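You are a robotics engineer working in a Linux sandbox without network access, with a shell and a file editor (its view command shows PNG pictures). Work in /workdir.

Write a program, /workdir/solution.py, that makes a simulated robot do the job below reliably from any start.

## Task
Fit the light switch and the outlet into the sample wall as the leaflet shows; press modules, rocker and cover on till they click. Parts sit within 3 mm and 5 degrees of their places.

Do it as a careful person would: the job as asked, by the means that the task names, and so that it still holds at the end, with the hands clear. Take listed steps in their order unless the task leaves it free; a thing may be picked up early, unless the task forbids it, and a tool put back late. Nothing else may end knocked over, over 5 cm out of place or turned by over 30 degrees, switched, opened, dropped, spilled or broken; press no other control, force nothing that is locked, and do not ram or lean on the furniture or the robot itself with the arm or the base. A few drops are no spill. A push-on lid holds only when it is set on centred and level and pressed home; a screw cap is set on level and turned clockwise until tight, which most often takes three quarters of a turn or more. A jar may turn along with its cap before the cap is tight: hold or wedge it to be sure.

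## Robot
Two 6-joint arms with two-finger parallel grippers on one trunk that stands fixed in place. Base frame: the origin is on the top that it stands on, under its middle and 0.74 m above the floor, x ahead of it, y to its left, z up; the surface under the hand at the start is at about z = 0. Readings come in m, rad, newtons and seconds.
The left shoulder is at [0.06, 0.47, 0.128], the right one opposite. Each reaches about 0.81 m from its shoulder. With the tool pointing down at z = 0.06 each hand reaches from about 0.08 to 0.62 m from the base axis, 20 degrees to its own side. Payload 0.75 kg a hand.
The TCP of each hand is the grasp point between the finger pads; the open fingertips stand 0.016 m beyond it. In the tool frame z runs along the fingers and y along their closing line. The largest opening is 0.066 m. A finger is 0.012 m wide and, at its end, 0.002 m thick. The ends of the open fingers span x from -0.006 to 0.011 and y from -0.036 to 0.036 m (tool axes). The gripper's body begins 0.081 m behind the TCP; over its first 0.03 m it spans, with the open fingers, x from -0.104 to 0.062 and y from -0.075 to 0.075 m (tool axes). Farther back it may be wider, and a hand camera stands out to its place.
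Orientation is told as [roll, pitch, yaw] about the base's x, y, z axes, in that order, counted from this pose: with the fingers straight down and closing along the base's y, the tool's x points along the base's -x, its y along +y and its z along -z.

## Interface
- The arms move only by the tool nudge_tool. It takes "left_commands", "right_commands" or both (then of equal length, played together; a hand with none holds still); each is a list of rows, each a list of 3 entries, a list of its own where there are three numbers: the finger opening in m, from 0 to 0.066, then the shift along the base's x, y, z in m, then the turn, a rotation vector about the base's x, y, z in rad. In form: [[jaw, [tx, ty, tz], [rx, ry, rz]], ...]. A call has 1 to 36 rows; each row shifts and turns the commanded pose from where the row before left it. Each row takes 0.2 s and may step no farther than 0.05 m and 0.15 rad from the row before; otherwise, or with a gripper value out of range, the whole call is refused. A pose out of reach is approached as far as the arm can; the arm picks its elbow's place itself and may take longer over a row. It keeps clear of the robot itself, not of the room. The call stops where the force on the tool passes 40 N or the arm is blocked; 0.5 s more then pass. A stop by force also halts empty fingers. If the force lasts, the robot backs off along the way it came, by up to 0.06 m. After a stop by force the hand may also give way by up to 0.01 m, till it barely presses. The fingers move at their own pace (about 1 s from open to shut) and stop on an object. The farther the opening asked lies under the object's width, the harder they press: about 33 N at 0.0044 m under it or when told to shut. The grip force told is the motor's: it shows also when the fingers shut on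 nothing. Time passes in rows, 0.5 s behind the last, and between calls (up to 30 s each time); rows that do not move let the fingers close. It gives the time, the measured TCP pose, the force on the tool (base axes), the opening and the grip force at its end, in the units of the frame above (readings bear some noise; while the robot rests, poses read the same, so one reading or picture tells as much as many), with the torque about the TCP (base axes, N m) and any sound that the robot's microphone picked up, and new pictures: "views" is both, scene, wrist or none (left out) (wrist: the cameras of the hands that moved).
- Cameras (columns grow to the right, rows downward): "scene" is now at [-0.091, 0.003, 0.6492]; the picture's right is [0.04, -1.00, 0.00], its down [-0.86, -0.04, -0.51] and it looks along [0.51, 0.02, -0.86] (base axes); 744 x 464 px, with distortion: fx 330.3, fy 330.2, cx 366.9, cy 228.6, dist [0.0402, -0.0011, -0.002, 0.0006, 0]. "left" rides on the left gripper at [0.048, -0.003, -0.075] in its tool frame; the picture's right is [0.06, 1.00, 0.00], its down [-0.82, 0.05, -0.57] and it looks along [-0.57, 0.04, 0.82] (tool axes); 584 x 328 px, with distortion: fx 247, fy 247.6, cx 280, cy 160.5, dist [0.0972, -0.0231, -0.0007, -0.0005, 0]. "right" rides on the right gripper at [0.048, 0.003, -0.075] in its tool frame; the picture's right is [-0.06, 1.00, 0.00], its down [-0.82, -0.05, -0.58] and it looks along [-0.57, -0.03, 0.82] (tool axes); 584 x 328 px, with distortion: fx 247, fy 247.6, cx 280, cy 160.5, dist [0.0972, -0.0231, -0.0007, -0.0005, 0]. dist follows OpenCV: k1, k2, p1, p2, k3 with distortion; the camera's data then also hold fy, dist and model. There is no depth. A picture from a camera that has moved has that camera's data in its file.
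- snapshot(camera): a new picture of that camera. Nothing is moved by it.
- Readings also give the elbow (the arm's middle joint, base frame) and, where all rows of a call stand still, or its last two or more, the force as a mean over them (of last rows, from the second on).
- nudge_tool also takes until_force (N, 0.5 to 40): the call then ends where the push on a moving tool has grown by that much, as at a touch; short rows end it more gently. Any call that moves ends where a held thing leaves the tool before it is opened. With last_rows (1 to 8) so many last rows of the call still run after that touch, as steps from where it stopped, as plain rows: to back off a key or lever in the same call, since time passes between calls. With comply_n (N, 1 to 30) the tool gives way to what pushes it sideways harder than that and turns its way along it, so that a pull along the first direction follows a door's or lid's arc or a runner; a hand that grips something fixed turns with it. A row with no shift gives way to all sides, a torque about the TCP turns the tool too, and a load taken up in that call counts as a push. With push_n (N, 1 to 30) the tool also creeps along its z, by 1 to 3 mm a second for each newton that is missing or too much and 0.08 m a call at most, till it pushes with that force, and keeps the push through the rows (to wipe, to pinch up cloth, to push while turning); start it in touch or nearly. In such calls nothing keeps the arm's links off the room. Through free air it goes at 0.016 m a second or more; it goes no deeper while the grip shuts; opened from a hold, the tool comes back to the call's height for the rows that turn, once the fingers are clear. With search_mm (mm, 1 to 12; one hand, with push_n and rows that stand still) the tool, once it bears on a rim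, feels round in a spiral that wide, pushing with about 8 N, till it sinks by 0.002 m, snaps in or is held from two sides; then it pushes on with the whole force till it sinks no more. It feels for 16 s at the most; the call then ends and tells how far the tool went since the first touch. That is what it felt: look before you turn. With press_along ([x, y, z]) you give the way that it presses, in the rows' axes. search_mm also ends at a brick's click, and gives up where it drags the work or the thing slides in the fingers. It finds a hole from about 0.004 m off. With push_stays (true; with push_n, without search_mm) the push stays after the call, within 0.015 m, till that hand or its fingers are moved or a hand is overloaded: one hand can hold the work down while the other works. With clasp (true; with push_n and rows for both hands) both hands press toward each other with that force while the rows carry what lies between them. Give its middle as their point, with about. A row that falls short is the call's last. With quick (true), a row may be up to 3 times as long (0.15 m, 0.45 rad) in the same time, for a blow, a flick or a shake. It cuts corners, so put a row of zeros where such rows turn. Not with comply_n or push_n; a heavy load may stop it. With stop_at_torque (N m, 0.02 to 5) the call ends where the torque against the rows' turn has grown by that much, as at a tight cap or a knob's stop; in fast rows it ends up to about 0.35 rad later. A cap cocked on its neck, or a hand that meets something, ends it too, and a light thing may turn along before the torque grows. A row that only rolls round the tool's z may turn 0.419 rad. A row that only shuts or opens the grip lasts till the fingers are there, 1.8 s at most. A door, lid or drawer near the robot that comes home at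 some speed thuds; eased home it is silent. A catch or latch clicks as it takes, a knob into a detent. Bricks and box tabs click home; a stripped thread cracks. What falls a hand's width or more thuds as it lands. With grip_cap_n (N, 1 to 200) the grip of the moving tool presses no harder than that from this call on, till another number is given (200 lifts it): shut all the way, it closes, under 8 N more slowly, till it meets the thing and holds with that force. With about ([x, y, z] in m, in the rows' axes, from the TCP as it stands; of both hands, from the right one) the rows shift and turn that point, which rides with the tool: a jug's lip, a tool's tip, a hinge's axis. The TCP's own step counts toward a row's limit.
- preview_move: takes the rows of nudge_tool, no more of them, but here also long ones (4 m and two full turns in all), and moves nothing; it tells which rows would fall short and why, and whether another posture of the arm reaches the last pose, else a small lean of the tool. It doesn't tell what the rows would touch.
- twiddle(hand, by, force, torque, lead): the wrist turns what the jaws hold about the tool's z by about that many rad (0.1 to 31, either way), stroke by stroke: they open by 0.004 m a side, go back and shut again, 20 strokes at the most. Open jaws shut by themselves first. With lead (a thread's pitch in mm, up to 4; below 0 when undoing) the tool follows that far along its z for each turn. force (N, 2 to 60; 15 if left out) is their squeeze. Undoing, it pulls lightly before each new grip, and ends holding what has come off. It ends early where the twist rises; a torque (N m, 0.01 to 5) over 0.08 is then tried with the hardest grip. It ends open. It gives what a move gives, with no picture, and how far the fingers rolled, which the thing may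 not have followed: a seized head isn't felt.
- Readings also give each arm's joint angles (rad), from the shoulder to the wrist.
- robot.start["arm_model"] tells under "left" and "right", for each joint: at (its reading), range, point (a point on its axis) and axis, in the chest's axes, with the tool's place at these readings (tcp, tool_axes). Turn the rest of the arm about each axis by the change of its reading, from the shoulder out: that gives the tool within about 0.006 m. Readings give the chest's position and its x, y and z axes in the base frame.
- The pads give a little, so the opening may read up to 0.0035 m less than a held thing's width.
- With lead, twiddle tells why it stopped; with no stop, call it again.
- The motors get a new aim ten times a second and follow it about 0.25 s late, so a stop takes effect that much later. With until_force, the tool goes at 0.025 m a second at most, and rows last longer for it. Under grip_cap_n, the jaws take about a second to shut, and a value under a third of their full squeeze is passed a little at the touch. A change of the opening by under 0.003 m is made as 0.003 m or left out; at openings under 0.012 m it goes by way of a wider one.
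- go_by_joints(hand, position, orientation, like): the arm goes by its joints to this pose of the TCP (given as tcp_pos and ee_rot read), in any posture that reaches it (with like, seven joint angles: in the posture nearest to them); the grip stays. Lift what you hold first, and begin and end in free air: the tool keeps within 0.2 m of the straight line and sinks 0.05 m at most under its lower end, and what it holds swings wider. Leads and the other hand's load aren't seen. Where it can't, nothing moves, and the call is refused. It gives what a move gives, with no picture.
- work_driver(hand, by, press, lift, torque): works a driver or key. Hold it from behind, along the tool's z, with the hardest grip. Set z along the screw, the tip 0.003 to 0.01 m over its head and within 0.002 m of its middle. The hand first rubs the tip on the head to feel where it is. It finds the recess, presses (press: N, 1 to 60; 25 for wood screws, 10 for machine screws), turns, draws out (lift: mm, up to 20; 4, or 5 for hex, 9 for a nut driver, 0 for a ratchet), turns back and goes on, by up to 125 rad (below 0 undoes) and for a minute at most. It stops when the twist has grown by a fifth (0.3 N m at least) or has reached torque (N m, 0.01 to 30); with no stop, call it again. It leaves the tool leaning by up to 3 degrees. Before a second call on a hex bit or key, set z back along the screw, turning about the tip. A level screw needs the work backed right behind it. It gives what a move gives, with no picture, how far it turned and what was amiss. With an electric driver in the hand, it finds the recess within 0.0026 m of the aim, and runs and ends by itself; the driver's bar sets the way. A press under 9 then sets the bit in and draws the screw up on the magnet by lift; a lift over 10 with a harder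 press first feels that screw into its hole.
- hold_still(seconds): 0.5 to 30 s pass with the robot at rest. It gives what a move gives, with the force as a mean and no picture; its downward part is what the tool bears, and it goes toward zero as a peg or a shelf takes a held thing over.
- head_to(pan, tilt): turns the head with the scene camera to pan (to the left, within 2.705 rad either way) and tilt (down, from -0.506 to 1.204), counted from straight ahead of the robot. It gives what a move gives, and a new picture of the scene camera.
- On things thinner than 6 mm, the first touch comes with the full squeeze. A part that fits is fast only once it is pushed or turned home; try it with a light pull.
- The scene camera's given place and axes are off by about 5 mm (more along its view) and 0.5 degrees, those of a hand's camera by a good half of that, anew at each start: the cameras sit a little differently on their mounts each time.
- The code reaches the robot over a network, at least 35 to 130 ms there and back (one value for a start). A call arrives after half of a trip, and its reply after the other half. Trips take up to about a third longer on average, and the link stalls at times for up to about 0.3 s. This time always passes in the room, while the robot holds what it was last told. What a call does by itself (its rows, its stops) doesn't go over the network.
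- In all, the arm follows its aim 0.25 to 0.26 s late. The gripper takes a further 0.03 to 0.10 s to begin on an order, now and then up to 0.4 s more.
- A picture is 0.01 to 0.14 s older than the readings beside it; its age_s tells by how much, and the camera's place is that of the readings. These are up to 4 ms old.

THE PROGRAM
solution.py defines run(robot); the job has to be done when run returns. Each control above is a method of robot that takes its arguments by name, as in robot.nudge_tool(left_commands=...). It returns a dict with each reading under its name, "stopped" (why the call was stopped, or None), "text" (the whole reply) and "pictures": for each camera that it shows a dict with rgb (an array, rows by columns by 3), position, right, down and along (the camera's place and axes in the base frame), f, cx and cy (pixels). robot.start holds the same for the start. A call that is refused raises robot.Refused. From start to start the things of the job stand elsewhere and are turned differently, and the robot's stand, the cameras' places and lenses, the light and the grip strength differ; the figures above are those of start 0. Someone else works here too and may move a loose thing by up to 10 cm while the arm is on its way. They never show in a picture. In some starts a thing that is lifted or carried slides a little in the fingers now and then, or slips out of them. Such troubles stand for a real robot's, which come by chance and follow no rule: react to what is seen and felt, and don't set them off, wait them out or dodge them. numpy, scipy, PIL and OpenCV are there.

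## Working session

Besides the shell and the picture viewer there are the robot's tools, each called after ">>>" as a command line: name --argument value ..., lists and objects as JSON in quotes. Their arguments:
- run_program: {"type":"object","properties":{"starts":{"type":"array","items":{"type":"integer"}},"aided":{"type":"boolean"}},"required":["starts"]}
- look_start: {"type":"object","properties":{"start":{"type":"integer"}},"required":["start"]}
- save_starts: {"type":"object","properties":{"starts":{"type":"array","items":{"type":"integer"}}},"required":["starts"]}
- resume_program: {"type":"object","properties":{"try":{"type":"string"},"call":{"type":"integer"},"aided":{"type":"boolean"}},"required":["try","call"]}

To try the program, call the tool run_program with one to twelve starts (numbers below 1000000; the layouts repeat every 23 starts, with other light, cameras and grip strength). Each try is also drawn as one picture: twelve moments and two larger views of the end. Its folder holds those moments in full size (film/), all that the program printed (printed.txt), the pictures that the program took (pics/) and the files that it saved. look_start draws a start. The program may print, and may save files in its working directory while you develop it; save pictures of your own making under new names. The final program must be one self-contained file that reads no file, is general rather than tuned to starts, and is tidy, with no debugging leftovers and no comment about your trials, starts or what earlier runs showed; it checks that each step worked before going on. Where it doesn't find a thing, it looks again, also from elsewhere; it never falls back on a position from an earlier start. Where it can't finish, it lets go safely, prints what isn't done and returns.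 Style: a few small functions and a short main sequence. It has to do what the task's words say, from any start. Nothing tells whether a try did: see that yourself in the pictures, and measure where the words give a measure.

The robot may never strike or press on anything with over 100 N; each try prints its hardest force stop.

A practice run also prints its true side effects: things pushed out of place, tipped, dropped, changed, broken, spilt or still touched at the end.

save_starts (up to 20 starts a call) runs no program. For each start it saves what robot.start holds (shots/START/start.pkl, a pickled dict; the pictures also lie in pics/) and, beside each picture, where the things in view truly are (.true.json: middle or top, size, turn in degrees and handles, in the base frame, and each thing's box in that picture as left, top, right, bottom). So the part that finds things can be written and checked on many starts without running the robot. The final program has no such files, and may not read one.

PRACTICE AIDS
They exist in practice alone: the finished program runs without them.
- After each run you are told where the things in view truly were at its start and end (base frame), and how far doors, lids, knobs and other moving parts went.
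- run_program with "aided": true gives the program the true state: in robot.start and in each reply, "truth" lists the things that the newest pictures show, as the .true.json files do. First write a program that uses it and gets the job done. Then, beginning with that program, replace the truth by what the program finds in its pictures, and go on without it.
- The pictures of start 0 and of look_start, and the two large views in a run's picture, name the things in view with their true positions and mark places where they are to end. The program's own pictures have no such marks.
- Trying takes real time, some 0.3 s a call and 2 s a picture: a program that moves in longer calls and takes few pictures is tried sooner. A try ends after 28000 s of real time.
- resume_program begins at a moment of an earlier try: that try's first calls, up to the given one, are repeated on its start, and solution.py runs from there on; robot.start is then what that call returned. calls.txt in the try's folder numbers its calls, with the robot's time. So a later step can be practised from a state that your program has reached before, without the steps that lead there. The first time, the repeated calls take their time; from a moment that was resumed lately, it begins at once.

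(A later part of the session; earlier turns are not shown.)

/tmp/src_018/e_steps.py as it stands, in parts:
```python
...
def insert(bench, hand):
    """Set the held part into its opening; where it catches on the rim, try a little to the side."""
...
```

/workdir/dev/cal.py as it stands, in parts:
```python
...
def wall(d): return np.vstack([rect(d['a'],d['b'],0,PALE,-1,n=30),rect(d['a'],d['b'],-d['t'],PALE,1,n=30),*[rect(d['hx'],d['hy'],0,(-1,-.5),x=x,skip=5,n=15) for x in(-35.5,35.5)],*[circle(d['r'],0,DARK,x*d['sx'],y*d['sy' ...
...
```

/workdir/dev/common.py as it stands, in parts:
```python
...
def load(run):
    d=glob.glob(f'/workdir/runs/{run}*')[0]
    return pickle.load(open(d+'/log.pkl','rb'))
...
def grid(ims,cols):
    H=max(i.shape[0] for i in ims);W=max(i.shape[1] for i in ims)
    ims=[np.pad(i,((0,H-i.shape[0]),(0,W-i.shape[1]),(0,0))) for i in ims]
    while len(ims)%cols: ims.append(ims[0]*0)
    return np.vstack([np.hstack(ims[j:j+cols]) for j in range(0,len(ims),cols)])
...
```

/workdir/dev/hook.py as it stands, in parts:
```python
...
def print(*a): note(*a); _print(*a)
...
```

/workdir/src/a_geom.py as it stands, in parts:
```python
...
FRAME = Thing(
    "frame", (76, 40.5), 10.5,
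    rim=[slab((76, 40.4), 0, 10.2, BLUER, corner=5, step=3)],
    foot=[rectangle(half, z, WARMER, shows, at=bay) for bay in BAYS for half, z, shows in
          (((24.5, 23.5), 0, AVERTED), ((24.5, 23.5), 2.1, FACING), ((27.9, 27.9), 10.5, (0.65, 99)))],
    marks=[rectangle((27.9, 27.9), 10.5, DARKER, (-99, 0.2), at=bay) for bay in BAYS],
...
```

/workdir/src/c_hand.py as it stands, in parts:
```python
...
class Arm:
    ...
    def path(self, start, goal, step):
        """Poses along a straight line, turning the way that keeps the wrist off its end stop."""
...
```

View /workdir/dev/a.png

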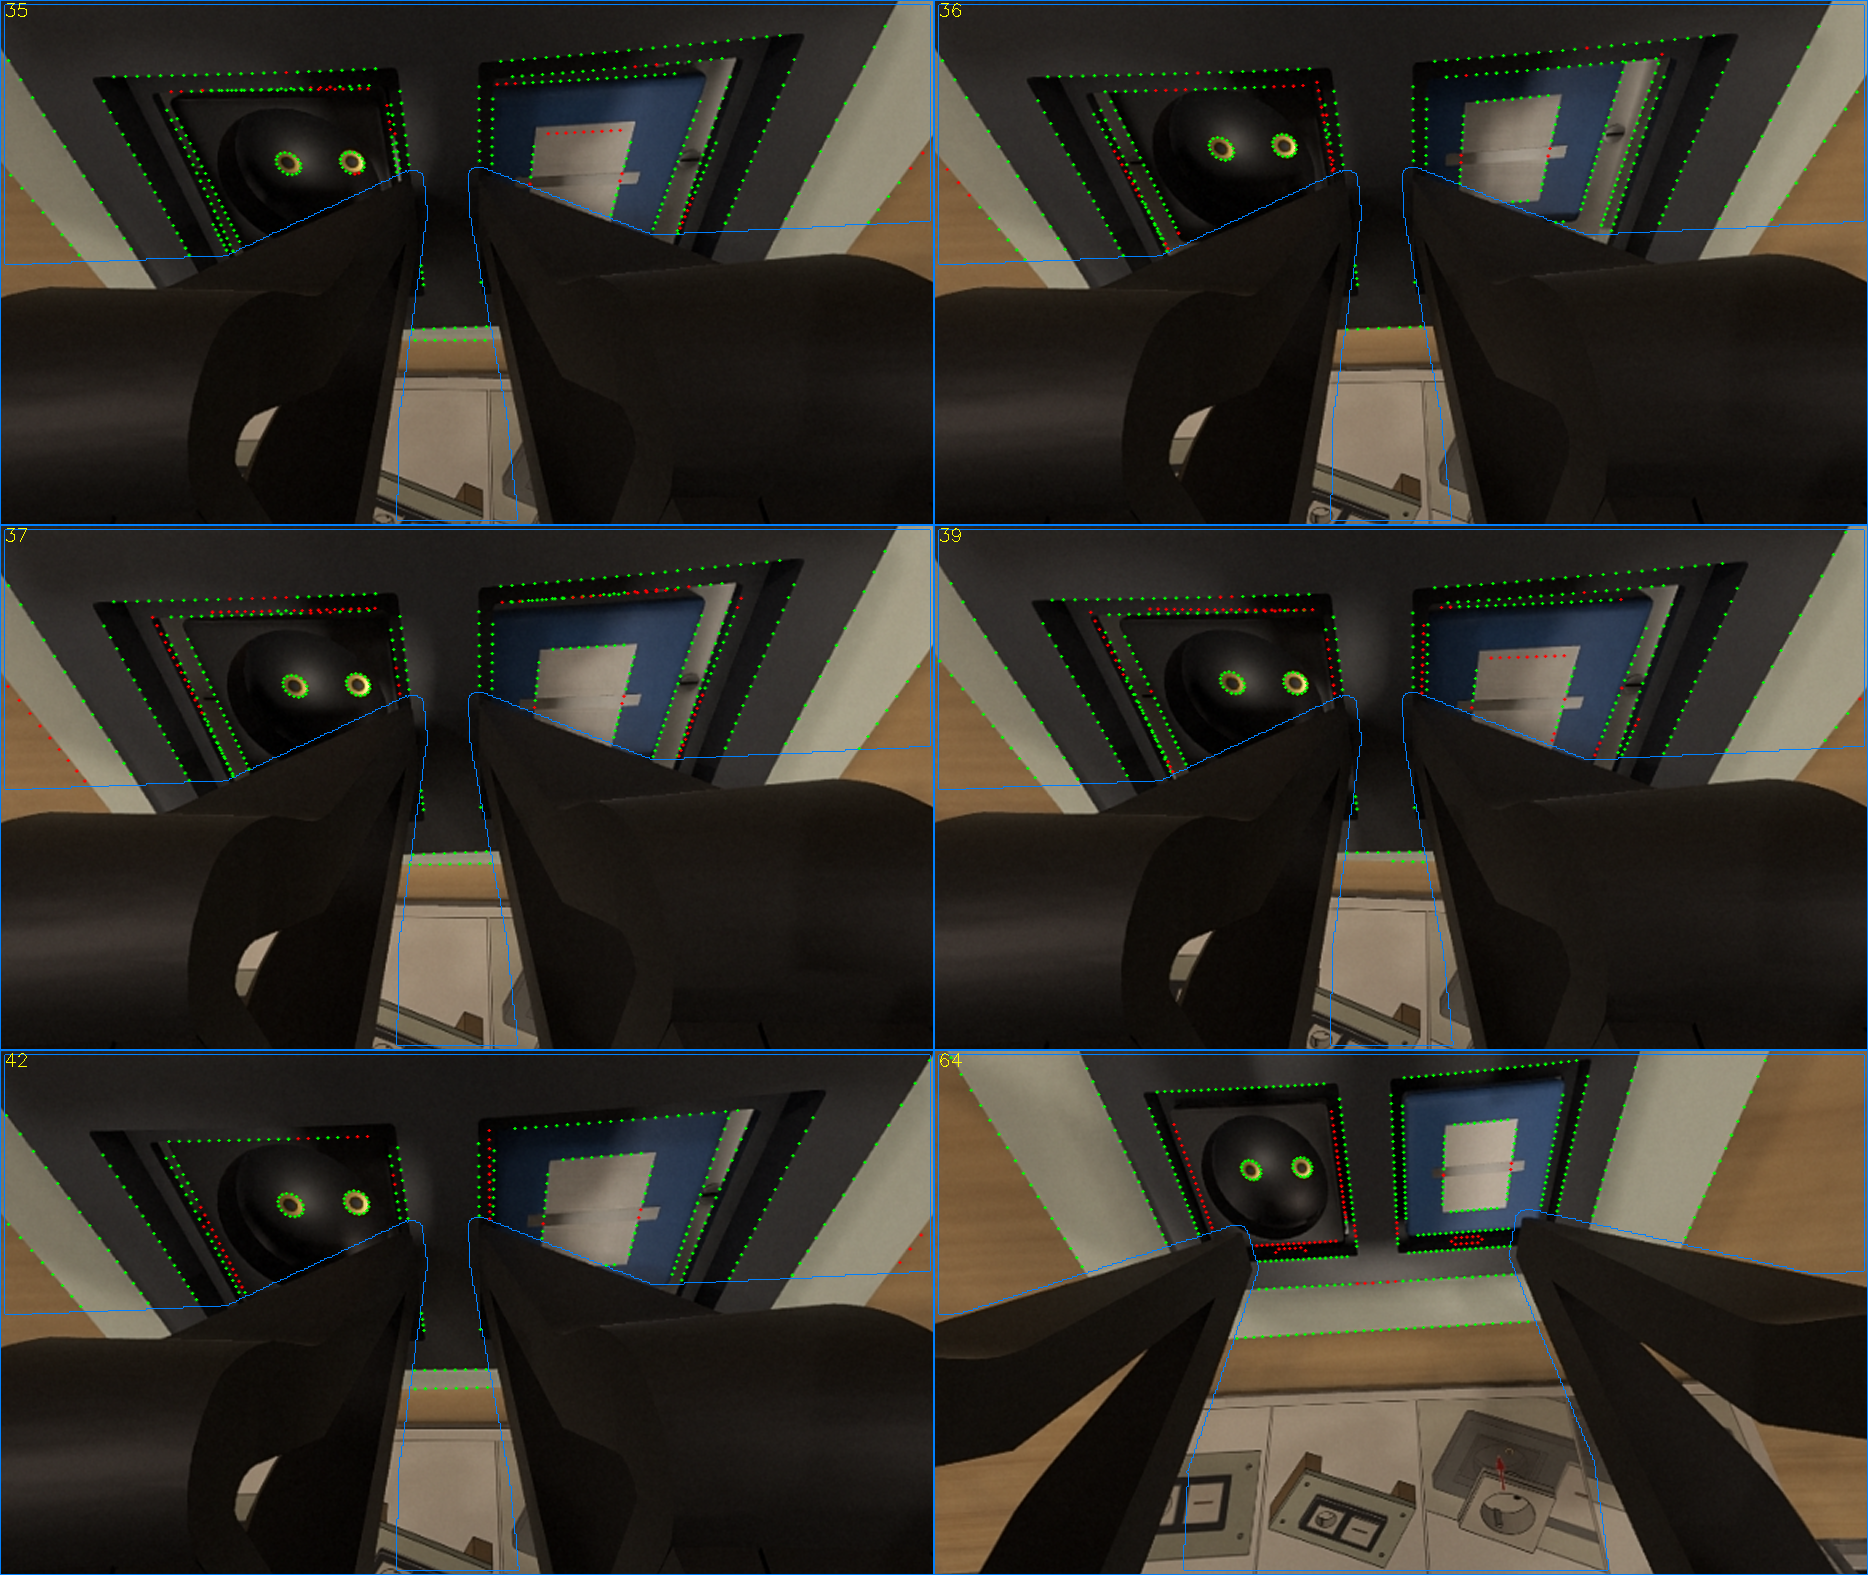

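```bash
cd /workdir && sed -n '345,388p;506,520p' runs/019_start1/notes.txt | cut -c1-150; sed -n '262,326p' runs/019_start5/notes.txt | cut -c1-150; grep -n -B12 "left the tool" runs/015_start*/notes.txt | cut -c1-170 | head -40
```

```text
[73]       dip [-0.32 -0.49] [-3.36  3.1   0.01] -4.6 -7.7 [-2.1, -1.2, 0.1] 10.8
[73]       dip [-0.09 -0.69] [-3.36  2.98  0.  ] -4.6 -7.7 [0.2, 2.3, 0.0] 14.3
[73]       dip [-0.86 -0.35] [-3.29  3.22 -0.1 ] -4.7 -7.8 [-4.8, -9.1, -1.1] 17.0
[73]       dip [ 0.11 -0.82] [-3.47  2.98 -0.05] -4.6 -7.7 [0.0, 1.6, 1.5] 20.0
[73]       sway [0.59 1.53] [-2.68  3.09  0.05] -2.6 -5.4 [-4.1, -7.0, -0.8] 16.6
[73]       sway [0.34 2.68] [-2.27  3.27 -0.07] -1.6 -4.3 [-5.2, -9.5, -1.8] 16.4
[73]       sway [1.76 0.5 ] [-2.73  2.86  0.04] -0.7 -3.3 [0.9, 3.9, 1.6] 18.7
[73]       sway [2.82 1.8 ] [-2.4   2.69  0.14] -0.5 -2.9 [-0.8, -1.0, 3.7] 20.2
[73]       sway [0.75 1.67] [-2.27  3.21 -0.02] -0.1 -2.8 [-4.6, -8.6, 0.0] 22.6
[73]       sway [1.34 1.4 ] [-2.16  2.92  0.02] 0.1 -2.3 [-0.1, -0.2, 5.4] 26.1
[73]       sway [3.17 1.03] [-2.04  2.52 -0.11] 0.2 -2.0 [-1.0, -1.1, 3.6] 26.2
[73]       sway [1.54 0.89] [-1.88  2.92  0.02] 0.4 -1.9 [-3.7, -8.1, 2.8] 28.7
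[74] TRIAL rocker (3.5, 3.5) [0.7 0.7] mid dip -2.0 -2.2 0.95 [ 0.21  0.02  0.04  0.14 -1.56 -0.  ] [1.77 0.68]
[74]     settle 8 [ 0.63 -0.98  0.49  0.23  0.1   0.04]
[75]   held 0.98 [ 0.02  0.    0.02 -0.01 -0.13  0.06] [ 0.45  0.02 -3.87]
[75]   wall 0.87 142 [ 0.23  0.23  0.6   0.07 -0.13 -0.04] [0.12 0.1  0.12 0.12 0.1  0.09]
[75]     off [ 0.85 -0.9   1.11  0.18 -0.03 -0.07]
[75]     settle 1 [-0.03 -0.46  1.09  0.29  0.2  -0.1 ]
[76]   held 0.99 [-0.01 -0.    0.01  0.   -0.   -0.  ] [ 0.44  0.02 -3.86]
[76]   wall 0.9 143 [-0.17 -0.13 -0.15  0.07  0.04 -0.06] [0.12 0.1  0.13 0.12 0.1  0.09]
[76]     off [-0.15 -0.61  1.07  0.36  0.24 -0.15]
[76]     settle 8 [ 1.06  0.08  5.15  0.64 -0.1  -0.12]
[76]       start [-2.27  0.27] [-3.4   4.14  0.15] 1.4 -2.2 [-1.2, -0.9, -0.5] 0.2
[76]       dip [-1.53 -0.58] [-3.6   3.98 -0.13] 1.4 -2.2 [-3.5, -6.2, -0.7] 9.0
[76]       sway [-1.21  0.35] [-2.87  3.63 -0.03] 1.5 -1.6 [-1.3, -4.7, 0.4] 12.0
[76]       sway [-0.27 -0.98] [-2.6   3.16  0.05] 2.2 -0.6 [-0.8, -2.3, 0.9] 13.0
[76]       sway [-0.31  0.19] [-1.76  2.98  0.16] 2.5 0.3 [0.7, 2.9, 4.9] 14.3
[76]       sway [-0.2   0.28] [-1.23  2.64 -0.05] 4.4 2.5 [2.7, 5.7, 3.0] 16.7
[77] TRIAL rocker (3.5, 3.5) [-0.7  0.7] mid dip 2.5 2.5 1.0 [-0.03 -0.01  0.   -0.11  0.38 -0.09] [0.13 0.13]
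[77]     settle 2 [-0.07  0.27 -1.63 -0.07  0.13  0.11]
[78]   held 0.96 [-0.04 -0.01  0.04 -0.05  0.05  0.03] [ 0.38 -0.   -3.81]
[78]   wall 0.9 129 [-0.52 -0.08  0.22 -0.08 -0.28 -0.17] [0.13 0.11 0.16 0.13 0.12 0.1 ]
[78]     off [-0.4   0.25 -1.4  -0.1  -0.1  -0.09]
[78]     settle 7 [ 0.34  0.15 -0.7  -0.1  -0.22 -0.08]
[78]       start [-2.34 -1.86] [-3.29  3.4   0.09] -4.9 -8.1 [-3.3, -8.3, -0.9] -0.4
[78]       dip [-1.17 -2.62] [-3.41  3.16  0.19] -4.3 -7.4 [-1.6, -0.7, 2.2] 8.1
[78]       dip [-2.03 -2.33] [-3.26  3.64 -0.19] -0.7 -4.0 [-2.5, -5.9, 1.3] 4.4
[78]       dip [-2.75 -2.3 ] [-3.15  4.04 -0.06] 2.4 -1.0 [-5.7, -10.8, 0.7] 4.4
[78]       sway [-0.48 -0.81] [-2.48  3.51  0.05] 4.2 1.4 [-3.8, -7.3, 0.5] 4.7
[78]       sway [-0.18 -0.56] [-2.07  3.51 -0.09] 4.4 1.8 [-4.3, -10.2, 2.1] 5.8
[78]       sway [ 0.57 -0.47] [-1.7   3.39  0.17] 4.5 2.1 [0.4, 0.5, 5.1] 6.6
[78]       sway [ 0.26 -0.36] [-1.41  3.39  0.1 ] 4.6 2.3 [0.6, 0.3, 4.8] 9.3
[79] TRIAL rocker (3.5, 3.5) [-0.7 -0.7] mid dip 2.2 2.1 1.0 [ 0.04  0.02 -0.03  0.09 -0.16 -0.05] [ 0.06 -0.35]
[79]     settle 8 [ 0.09 -1.28 -1.85 -0.56  0.1  -0.18]
[95]   wall 0.95 187 [-0.63 -0.5  -1.3  -0.47  0.18  0.44] [0.13 0.1  0.21 0.16 0.14 0.11]
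[95]   check rocker 1.0 [ 0.18 -0.26  2.08  0.25  0.25  0.21] [0.24 0.07 0.24 0.63 0.67 0.21]
[95] FITTED rocker True
[95] fetch cover right False 0.415 0.499 897.5
[96]   see cover [(0.87, 0.05), (0.99, 1.0)] [-10.46   0.9    0.77   1.17   0.45  91.28]
[97]   see cover [(0.91, 0.85)] [ 1.45  1.25 -0.02 -0.34  0.87  0.78]
[97]     settle 5 [ 0.54  0.01 -0.05  0.42 -0.67  0.04]
[98]   see cover [(0.83, 0.6)] [ 0.46  0.48  0.25  0.29  0.38 -0.07]
[98]     settle 4 [ 1.    0.4   0.97 -0.06 -0.24 -0.05]
[98]   width 0.0541 0.055
[99]   held 0.85 [-0.03 -0.07  0.22  0.   -0.24 -0.07] [  0.02  -0.07 -14.5 ]
[99]   !! right None stopped in row 25 (right hand): the held thing left the tool; the commanded pose is now the measured one 925.6
[100] TROUBLE stopped in row 25 (right hand): the held thing left the tool; the commanded pose is now the measured one
[100] DROPPED cover [308.51 -87.13  92.33]
[102] spot cover 0.28 [492.5 155. ]
[47] TRIAL frame (2, 1) [ 0.7 -0.7] mid dip -0.5 -0.5 0.97 [ 0.09  0.01 -0.1   0.23 -0.66 -0.11] [-0.19 -0.49]
[47]     settle 4 [ 0.4  -0.15  1.16  0.18 -0.09  0.1 ]
[48]   held 0.9 [-0.01  0.01  0.09  0.14  0.01  0.04] [ 1.12 -0.22 -4.25]
[48]   wall 0.57 214 [ 0.7   0.44  0.05  0.08  0.04 -0.04] [0.08 0.06 0.12 0.23 0.09 0.08]
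[48]     off [ 0.9   0.6   1.13  0.22 -0.05  0.03]
[48]     settle 8 [ 0.26  1.15  0.35  0.39  0.06 -0.02]
[48]       start [2.8  1.45] [-3.94  1.11  0.01] -4.1 -6.8 [4.5, -5.6, -0.9] 0.1
[48]       dip [2.83 2.74] [-3.65  1.01  0.05] -4.0 -6.5 [2.6, -3.0, 1.9] 10.8
[48]       dip [2.93 2.74] [-3.65  1.01  0.05] -3.9 -6.4 [0.2, -3.3, 0.9] 14.5
[48]       dip [3.03 2.44] [-3.65  1.01  0.05] -3.3 -5.8 [-3.5, 3.5, 0.6] 18.4
[48]       dip [2.22 1.49] [-4.12  1.39  0.05] -1.0 -4.0 [-4.1, 4.5, 1.5] 16.9
[48]       dip [2.45 1.93] [-4.    1.28  0.08] -0.4 -3.3 [-2.1, 1.6, 2.4] 20.1
[48]       dip [2.76 2.23] [-4.    1.28  0.08] 0.3 -2.6 [-1.6, 1.2, 3.9] 21.5
[48]       dip [2.77 2.27] [-4.18  1.27  0.13] 0.3 -2.7 [-6.4, 7.5, 3.9] 23.8
[48]       dip [2.63 2.38] [-4.16  1.22 -0.25] 0.3 -2.6 [-2.5, 3.4, 6.0] 27.6
[48]       dip [2.73 2.38] [-4.16  1.22 -0.25] 0.3 -2.6 [-3.0, 4.6, 5.8] 31.1
[48]       dip [2.63 2.35] [-4.27  1.22 -0.26] 0.4 -2.6 [-0.5, 0.1, 10.0] 34.3
[48]       sway [ 0.34 -0.94] [-5.5   2.14 -0.26] 5.9 1.5 [2.5, -2.5, 7.7] 28.2
[48]       sway [ 0.26 -1.07] [-5.62  2.13 -0.15] 6.5 2.0 [-0.9, 2.2, 7.5] 30.2
[49] TRIAL frame (4, 1.5) (0, 0) mid dip 2.2 2.3 0.99 [-0.2  -0.15 -0.11 -1.48  1.81 -0.1 ] [ 0.64 -1.38]
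[50]   wall 0.62 295 [-0.83 -1.67  0.47 -0.3  -0.22 -0.18] [0.09 0.07 0.11 0.14 0.08 0.09]
[50]   check frame 1.0 [-0.05 -0.37  5.02 -0.04  7.06  0.27] [0.07 0.26 0.12 0.39 0.13 0.15]
[50] FITTED frame True
[50] fetch rocker right True 0.387 0.682 116.8
[51]   see rocker [(1.0, 1.0), (0.75, 0.0)] [ 0.14 -0.29 -0.91 -0.34 -0.29 -1.62]
[52]   see rocker [(1.0, 1.0)] [-0.44 -0.23 -0.06  0.45 -0.19 -0.08]
[52]     settle 8 [-0.75 -1.39  3.61 -0.03  0.44  0.02]
[53]   see rocker [(1.0, 1.0)] [-0.21 -0.35  0.13  0.23  0.16  0.13]
[53]     settle 3 [ 0.39  0.05 -0.06  0.25  0.07  0.03]
[53]   width 0.054 0.055
[54]   held 1.0 [ 0.02 -0.04  0.42  0.03 -0.07  0.05] [-0.23 -0.04 -5.03]
[55]   see rocker [(1.0, 1.0), (0.68, 0.0)] [ 3.25 -0.23  0.32  0.3  -0.2  -0.23]
[56]   see rocker [(1.0, 1.0)] [-1.21 -0.97 -0.07 -0.77 -0.31 -0.24]
[56]     settle 4 [ 0.12  0.94  1.69  0.31  0.25 -0.16]
[57]   see rocker [(1.0, 1.0)] [-0.55  0.29  0.02 -0.22  0.01 -0.15]
[57]     settle 1 [ 1.19 -0.6  -0.22 -0.07 -0.13  0.1 ]
[57]   width 0.054 0.055
[58]   held 1.0 [ 0.03  0.05  0.03 -0.36 -0.08  0.03] [ 1.44  0.05 -3.26]
[59]   held 0.93 [-0.18 -0.03  0.11 -0.15  0.45  0.01] [ 1.27  0.02 -3.15]
[59]   wall 0.52 176 [ 2.35 -3.43  2.18  1.97  1.47  0.46] [0.33 0.13 0.15 0.42 0.27 0.08]
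[59]     settle 8 [-0.4   0.3   1.15 -0.19  0.03 -0.45]
[60]   held 0.96 [ 0.    0.07  0.01 -0.01  0.12 -0.03] [ 1.27  0.09 -3.14]
[60]   wall 0.5 104 [-2.47 -0.62  0.1   0.08  1.    1.23] [0.32 0.43 0.14 0.3  0.25 0.29]
[60]     off [-3.3  -0.34  1.23 -0.09  0.91  0.81]
[60]     settle 8 [ 0.85 -0.33  1.19  0.09 -0.24 -0.2 ]
[61]   held 0.96 [ 0.02  0.03 -0.02  0.19 -0.06  0.09] [ 1.29  0.12 -3.16]
[61]   wall 0.55 112 [-0.77  3.64 -1.24 -0.08 -0.72 -1.21] [0.24 0.33 0.26 0.46 0.49 0.4 ]
[61]     off [ 0.47  3.21 -0.17 -0.18 -0.91 -1.51]
[61]     settle 8 [ 0.55 -0.5   0.86  0.04  0.17  0.28]
[62]   held 0.97 [ 0.01 -0.03 -0.02 -0.07  0.04 -0.03] [ 1.3   0.09 -3.19]
[62]   wall 0.75 105 [-0.43  0.82 -0.19 -1.07 -0.83 -0.64] [0.18 0.31 0.26 0.35 0.37 0.37]
[62]     off [ 0.22  0.71  0.06 -0.97 -0.71 -0.33]
[62]     settle 1 [ 0.11 -0.26  0.68 -0.23 -0.06 -0.08]
[62]       start [-0.53 -0.69] [-3.44  3.27  0.07] -3.5 -6.7 [5.3, -8.5, -0.4] -7.0
[62]       dip [-0.31 -1.42] [-3.84  3.5   0.01] -1.8 -5.4 [0.4, -0.2, 1.3] 12.9
[62]       dip [-0.86 -1.94] [-3.9   3.67  0.  ] -1.7 -5.4 [-0.2, 0.4, 2.4] 16.2
[62]       dip [-1.94 -2.57] [-4.01  3.9  -0.01] -1.1 -4.9 [0.3, -0.1, 2.7] 18.1
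[62]       dip [-2.51 -1.7 ] [-3.78  3.86 -0.29] 0.3 -3.4 [-0.1, -0.4, 2.5] 17.7
[62]       dip [-2.42 -1.94] [-3.9   3.84 -0.01] 0.7 -3.0 [2.0, -1.0, 2.8] 20.9
[62]       dip [-0.9  -1.31] [-3.5   3.16  0.02] 3.2 0.0 [-1.5, 2.5, 0.9] 16.3
[62]       sway [ 0.07 -0.51] [-3.21  3.   -0.26] 4.0 1.0 [1.3, -1.2, 2.0] 18.8
[62]       sway [0.48 0.64] [-3.04  2.65 -0.2 ] 5.0 2.3 [-0.5, 0.9, 2.7] 19.1
[63] TRIAL rocker (3.5, 3.5) [0.7 0.7] mid dip 2.4 -4.3 0.79 [-4.17  2.36  7.08 -0.06 -0.69 -1.04] [3.12 5.11]
[63]   !! left None stopped in row 1 (left hand): the force on the tool passed its limit at 40 N (the readings are from after the stop); the commanded
[63] TROUBLE stopped in row 1 (left hand): the force on the tool passed its limit at 40 N (the readings are from after the stop); the commanded pose i
runs/015_start1/notes.txt-179-[40]     lower [-0.12 -0.13 -7.48  0.93 -0.35 -0.01] [-2.4, -6.5, 7.5]
runs/015_start1/notes.txt-180-[40]     lower [-0.12 -0.33 -6.28  0.93 -0.35 -0.01] [-1.7, -3.8, 7.8]
runs/015_start1/notes.txt-181-[40]     lower [-0.11 -0.39 -5.99  1.05 -0.41 -0.02] [-4.1, -8.6, 11.5]
runs/015_start1/notes.txt-182-[40]     lower [-0.2  -0.4  -5.99  1.05 -0.42  0.09] [-1.2, -1.8, 13.9]
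runs/015_start1/notes.txt-183-[40]   !! right None stopped in row 2 (right hand): it sank and bears again, or is held from two sides; the commanded pose is now the measur
runs/015_start1/notes.txt-184-[41] SEARCH frame [-1.25  0.37 -5.99  1.05 -0.42  0.09] -> [-0.41 -0.38  0.17 -0.04  1.7   0.27] [0.9, 2.8, 0.9] 5.0 ['the right tool went s
runs/015_start1/notes.txt-185-[41]   held 0.74 [-0.12 -0.    0.15  0.23  1.1  -0.15] [ 0.86 -0.21 -2.54]
runs/015_start1/notes.txt-186-[41]    lifted 2 [  1.31   2.77 -20.25  -0.77   0.93   0.43]
runs/015_start1/notes.txt-187-[41]     settle 8 [ 0.33  0.56  3.69 -0.09  0.09  0.08]
runs/015_start1/notes.txt-188-[42]   held 0.72 [ 0.1  -0.08 -4.96 -0.26 -0.29 -0.11] [ 0.96 -0.28 -7.5 ]
runs/015_start1/notes.txt-189-[42]   wall 0.49 135 [ 0.52 -0.25  0.06  0.14  0.02 -1.01] [0.09 0.36 0.15 0.34 0.12 0.45]
runs/015_start1/notes.txt-190-[42] TROUBLE the wall is not seen from the hand
runs/015_start1/notes.txt:191:[42]   !! right None stopped in row 9 (right hand): the held thing left the tool; the commanded pose is now the measured one 364.2
```

```bash
cd /workdir && python3 - <<'EOF'
import sys; sys.path.insert(0,'dev')
from common import *
L,V=load('019_start1')
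ims=[cv2.resize(V[n]['rgb'].astype(np.uint8)[...,::-1],None,fx=1.5,fy=1.5) for n in (99,100) if n in V]
L,V=load('019_start5')
ims+=[cv2.resize(V[n]['rgb'].astype(np.uint8)[...,::-1],None,fx=1.5,fy=1.5) for n in (49,50,62,63) if n in V]
cv2.imwrite('dev/a.png',grid(ims,2))
EOF
```

```text
(no output)
```

View /workdir/dev/a.png

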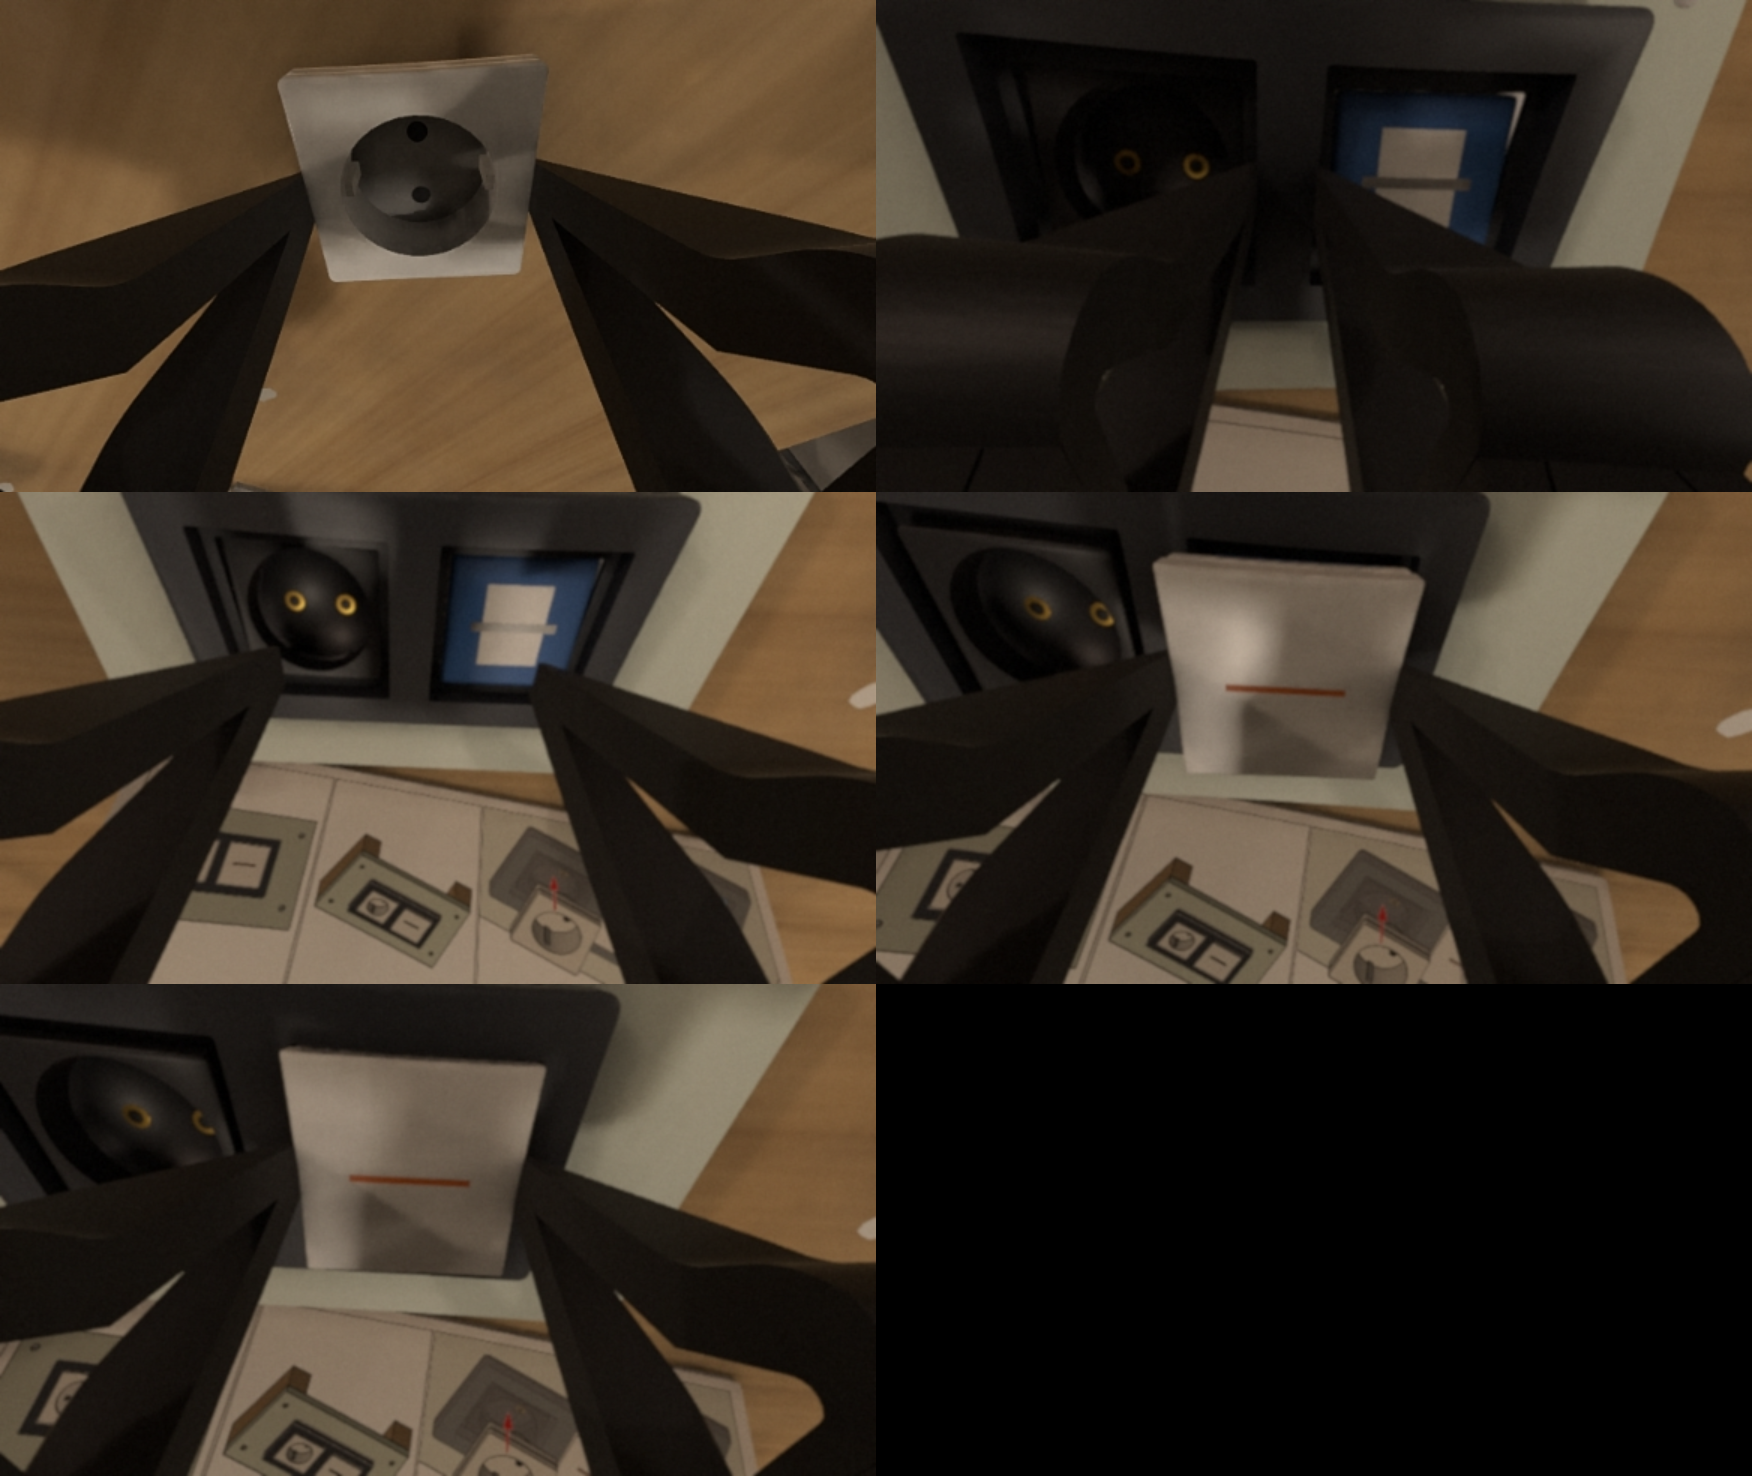

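```bash
cd /workdir
cat > solution.py <<'EOF'
def run(robot):
    print(robot.start['text'])
    r=robot.nudge_tool(left_commands=[[0,[0,0,0],[0,0,0]]]*2,views='both')
    print(r['text'])
    for k in range(5):
        r=robot.nudge_tool(left_commands=[[0,[0,0,-0.002],[0,0,0]]]*1)
        print(r['left_tcp_pos'],r['left_force'],r['stopped'])
EOF
```

```text
(no output)
```

>>> resume_program --try "019_start1" --call 137

```text
start 1: the program ran to its end; ended at 194 s after 6 calls; force stops 0; side effects: sw frame is still touched; picture: runs/020_start1/film.png
truly, at the start (base frame, m): double frame middle [0.043, 0.188, 0.005], turned -143.0 degrees; switch module middle [0.338, 0.203, 0.018], turned -140.0 degrees; outlet module middle [0.3, -0.301, 0.018], turned 10.0 degrees; switch rocker middle [0.192, -0.261, 0.005], turned 109.0 degrees; outlet cover middle [0.407, -0.367, 0.01], turned -48.0 degrees; switch and outlet leaflet middle [0.565, -0.036, 0.133], turned -91.0 degrees
truly, at the end (base frame, m): double frame middle [0.15, -0.012, 0.005], turned -91.0 degrees; switch module middle [0.3, -0.015, 0.044], turned 90.0 degrees; outlet module middle [0.3, -0.086, 0.044], turned 90.0 degrees; switch rocker middle [0.192, -0.261, 0.005], turned 109.0 degrees; outlet cover middle [0.407, -0.367, 0.01], turned -48.0 degrees; new cartridge middle [0.25, -0.64, 0.032], turned -90.0 degrees; switch and outlet leaflet middle [0.565, -0.036, 0.133], turned -91.0 degrees
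clock: 189.4
left_tcp_pos: [0.1502, -0.0097, 0.0244]
left_ee_rot: [-0.012, 0.035, 0.031]
left_force: [-0.7, -2.2, 16.8]
left_moment: [0.32, -0.06, -0.04]
left_grip_width: 0.0138
left_grasp_force: 33.5
left_joint angles: [1.37, 0.576, 0.0, 1.419, 0.04, 1.141, 1.384]
left_elbow: [0.1029, 0.2609, 0.3469]
right_tcp_pos: [0.3083, -0.4115, 0.2683]
right_ee_rot: [-0.072, -0.04, 0.002]
right_force: [1.5, 0.4, 0.3]
right_moment: [0.01, -0.01, 0.04]
right_grip_width: 0.066
right_grasp_force: 0.0
right_joint angles: [0.295, -0.349, 0.0, 1.796, -0.08, 1.676, 0.284]
right_elbow: [0.016, -0.4831, 0.4301]
left joints allow a turn about the tool's z of: [4.363, -1.571]
chest position: [0.0, 0.0002, 0.1281]
chest axes: [[1.0, 0.0, 0.0001], [0.0, 1.0, 0.0], [-0.0001, 0.0, 1.0]]
head pan, tilt: [-0.002, 1.1]
clock: 190.4
left_tcp_pos: [0.1502, -0.0097, 0.0244]
left_ee_rot: [-0.014, 0.035, 0.032]
left_force: [-0.9, -2.0, 17.1]
left_mean force: [-0.57, -2.21, 17.37]
left_moment: [0.29, -0.05, 0.01]
left_grip_width: 0.0138
left_grasp_force: 33.2
left_joint angles: [1.37, 0.574, 0.0, 1.419, 0.04, 1.14, 1.384]
left_elbow: [0.1029, 0.2609, 0.3469]
right_tcp_pos: [0.3083, -0.4115, 0.2683]
right_ee_rot: [-0.072, -0.04, 0.002]
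right_force: [1.6, -0.2, -0.6]
right_mean force: [0.9, 0.55, 0.12]
right_moment: [-0.01, -0.01, 0.01]
right_grip_width: 0.066
right_grasp_force: 0.1
right_joint angles: [0.295, -0.349, 0.0, 1.796, -0.08, 1.676, 0.284]
right_elbow: [0.016, -0.4831, 0.4301]
left joints allow a turn about the tool's z of: [4.363, -1.571]
chest position: [0.0, 0.0002, 0.1281]
chest axes: [[1.0, 0.0, 0.0001], [0.0, 1.0, 0.0], [-0.0001, 0.0, 1.0]]
head pan, tilt: [-0.002, 1.1]
[0.1502, -0.0097, 0.0244] [0.0, -1.3, 19.0] None
[0.1506, -0.0104, 0.0243] [-0.4, 0.2, 20.0] None
[0.1506, -0.0104, 0.0243] [-1.7, -0.8, 21.1] None
[0.1507, -0.0108, 0.0239] [-1.1, 2.9, 22.7] None
[0.1509, -0.0116, 0.0228] [-1.1, 3.4, 23.3] None
```

```bash
cd /workdir && cat > solution.py <<'EOF'
def run(robot):
    s=robot.start
    print(s['left_tcp_pos'],s['left_ee_rot'],s['left_force'],s['left_joint angles'])
    for d in ([0,0,0.02],[0,0,0.02],[0,0,0.02],[0.04,0,0],[0.04,0,0],[0.03,-0.03,0],[0,-0.045,0],[0,-0.045,0],[0,-0.04,0],[0,-0.04,0],[0,0,-0.02]):
        r=robot.nudge_tool(left_commands=[[0,d,[0,0,0]]])
        print(d,r['left_tcp_pos'],r['left_force'],r['stopped'])
EOF
```

```text
(no output)
```

>>> resume_program --try "019_start1" --call 135

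```text
start 1: the program ran to its end; ended at 192 s after 11 calls; force stops 0; side effects: sw frame is still touched; picture: runs/021_start1/film.png
truly, at the start (base frame, m): double frame middle [0.043, 0.188, 0.005], turned -143.0 degrees; switch module middle [0.338, 0.203, 0.018], turned -140.0 degrees; outlet module middle [0.3, -0.301, 0.018], turned 10.0 degrees; switch rocker middle [0.192, -0.261, 0.005], turned 109.0 degrees; outlet cover middle [0.407, -0.367, 0.01], turned -48.0 degrees; switch and outlet leaflet middle [0.565, -0.036, 0.133], turned -91.0 degrees
truly, at the end (base frame, m): double frame middle [0.154, -0.018, 0.066], turned -142.0 degrees; outlet module middle [0.3, -0.086, 0.044], turned 90.0 degrees; switch rocker middle [0.192, -0.261, 0.005], turned 109.0 degrees; outlet cover middle [0.407, -0.367, 0.01], turned -48.0 degrees; new cartridge middle [0.25, -0.64, 0.032], turned -90.0 degrees; switch and outlet leaflet middle [0.565, -0.036, 0.133], turned -91.0 degrees
[0.0422, 0.1866, 0.0418] [-0.031, 0.019, -0.866] [0.7, 1.2, -5.8] [1.607, -0.035, 0.0, 2.285, 0.047, 0.885, 0.712]
[0, 0, 0.02] [0.0423, 0.1864, 0.0608] [0.7, 1.6, -5.7] None
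[0, 0, 0.02] [0.0423, 0.1852, 0.0794] [0.8, 0.9, -5.6] None
[0, 0, 0.02] [0.0422, 0.1858, 0.0995] [0.8, 1.3, -5.3] None
[0.04, 0, 0] [0.0798, 0.1854, 0.1018] [-0.2, 2.2, -3.5] None
[0.04, 0, 0] [0.1195, 0.1846, 0.1041] [-2.0, 5.6, -2.2] None
[0.03, -0.03, 0] [0.1488, 0.1566, 0.1043] [-2.9, 6.7, -1.1] None
[0, -0.045, 0] [0.1508, 0.1112, 0.1031] [-1.1, 7.2, -1.7] None
[0, -0.045, 0] [0.1502, 0.0645, 0.1023] [-1.0, 7.8, -1.5] None
[0, -0.04, 0] [0.1516, 0.0253, 0.1006] [-2.1, 9.2, -2.3] None
[0, -0.04, 0] [0.152, -0.0147, 0.0999] [-1.5, 10.3, -1.8] None
[0, 0, -0.02] [0.1531, -0.0201, 0.0862] [0.5, -2.2, 3.5] None
```

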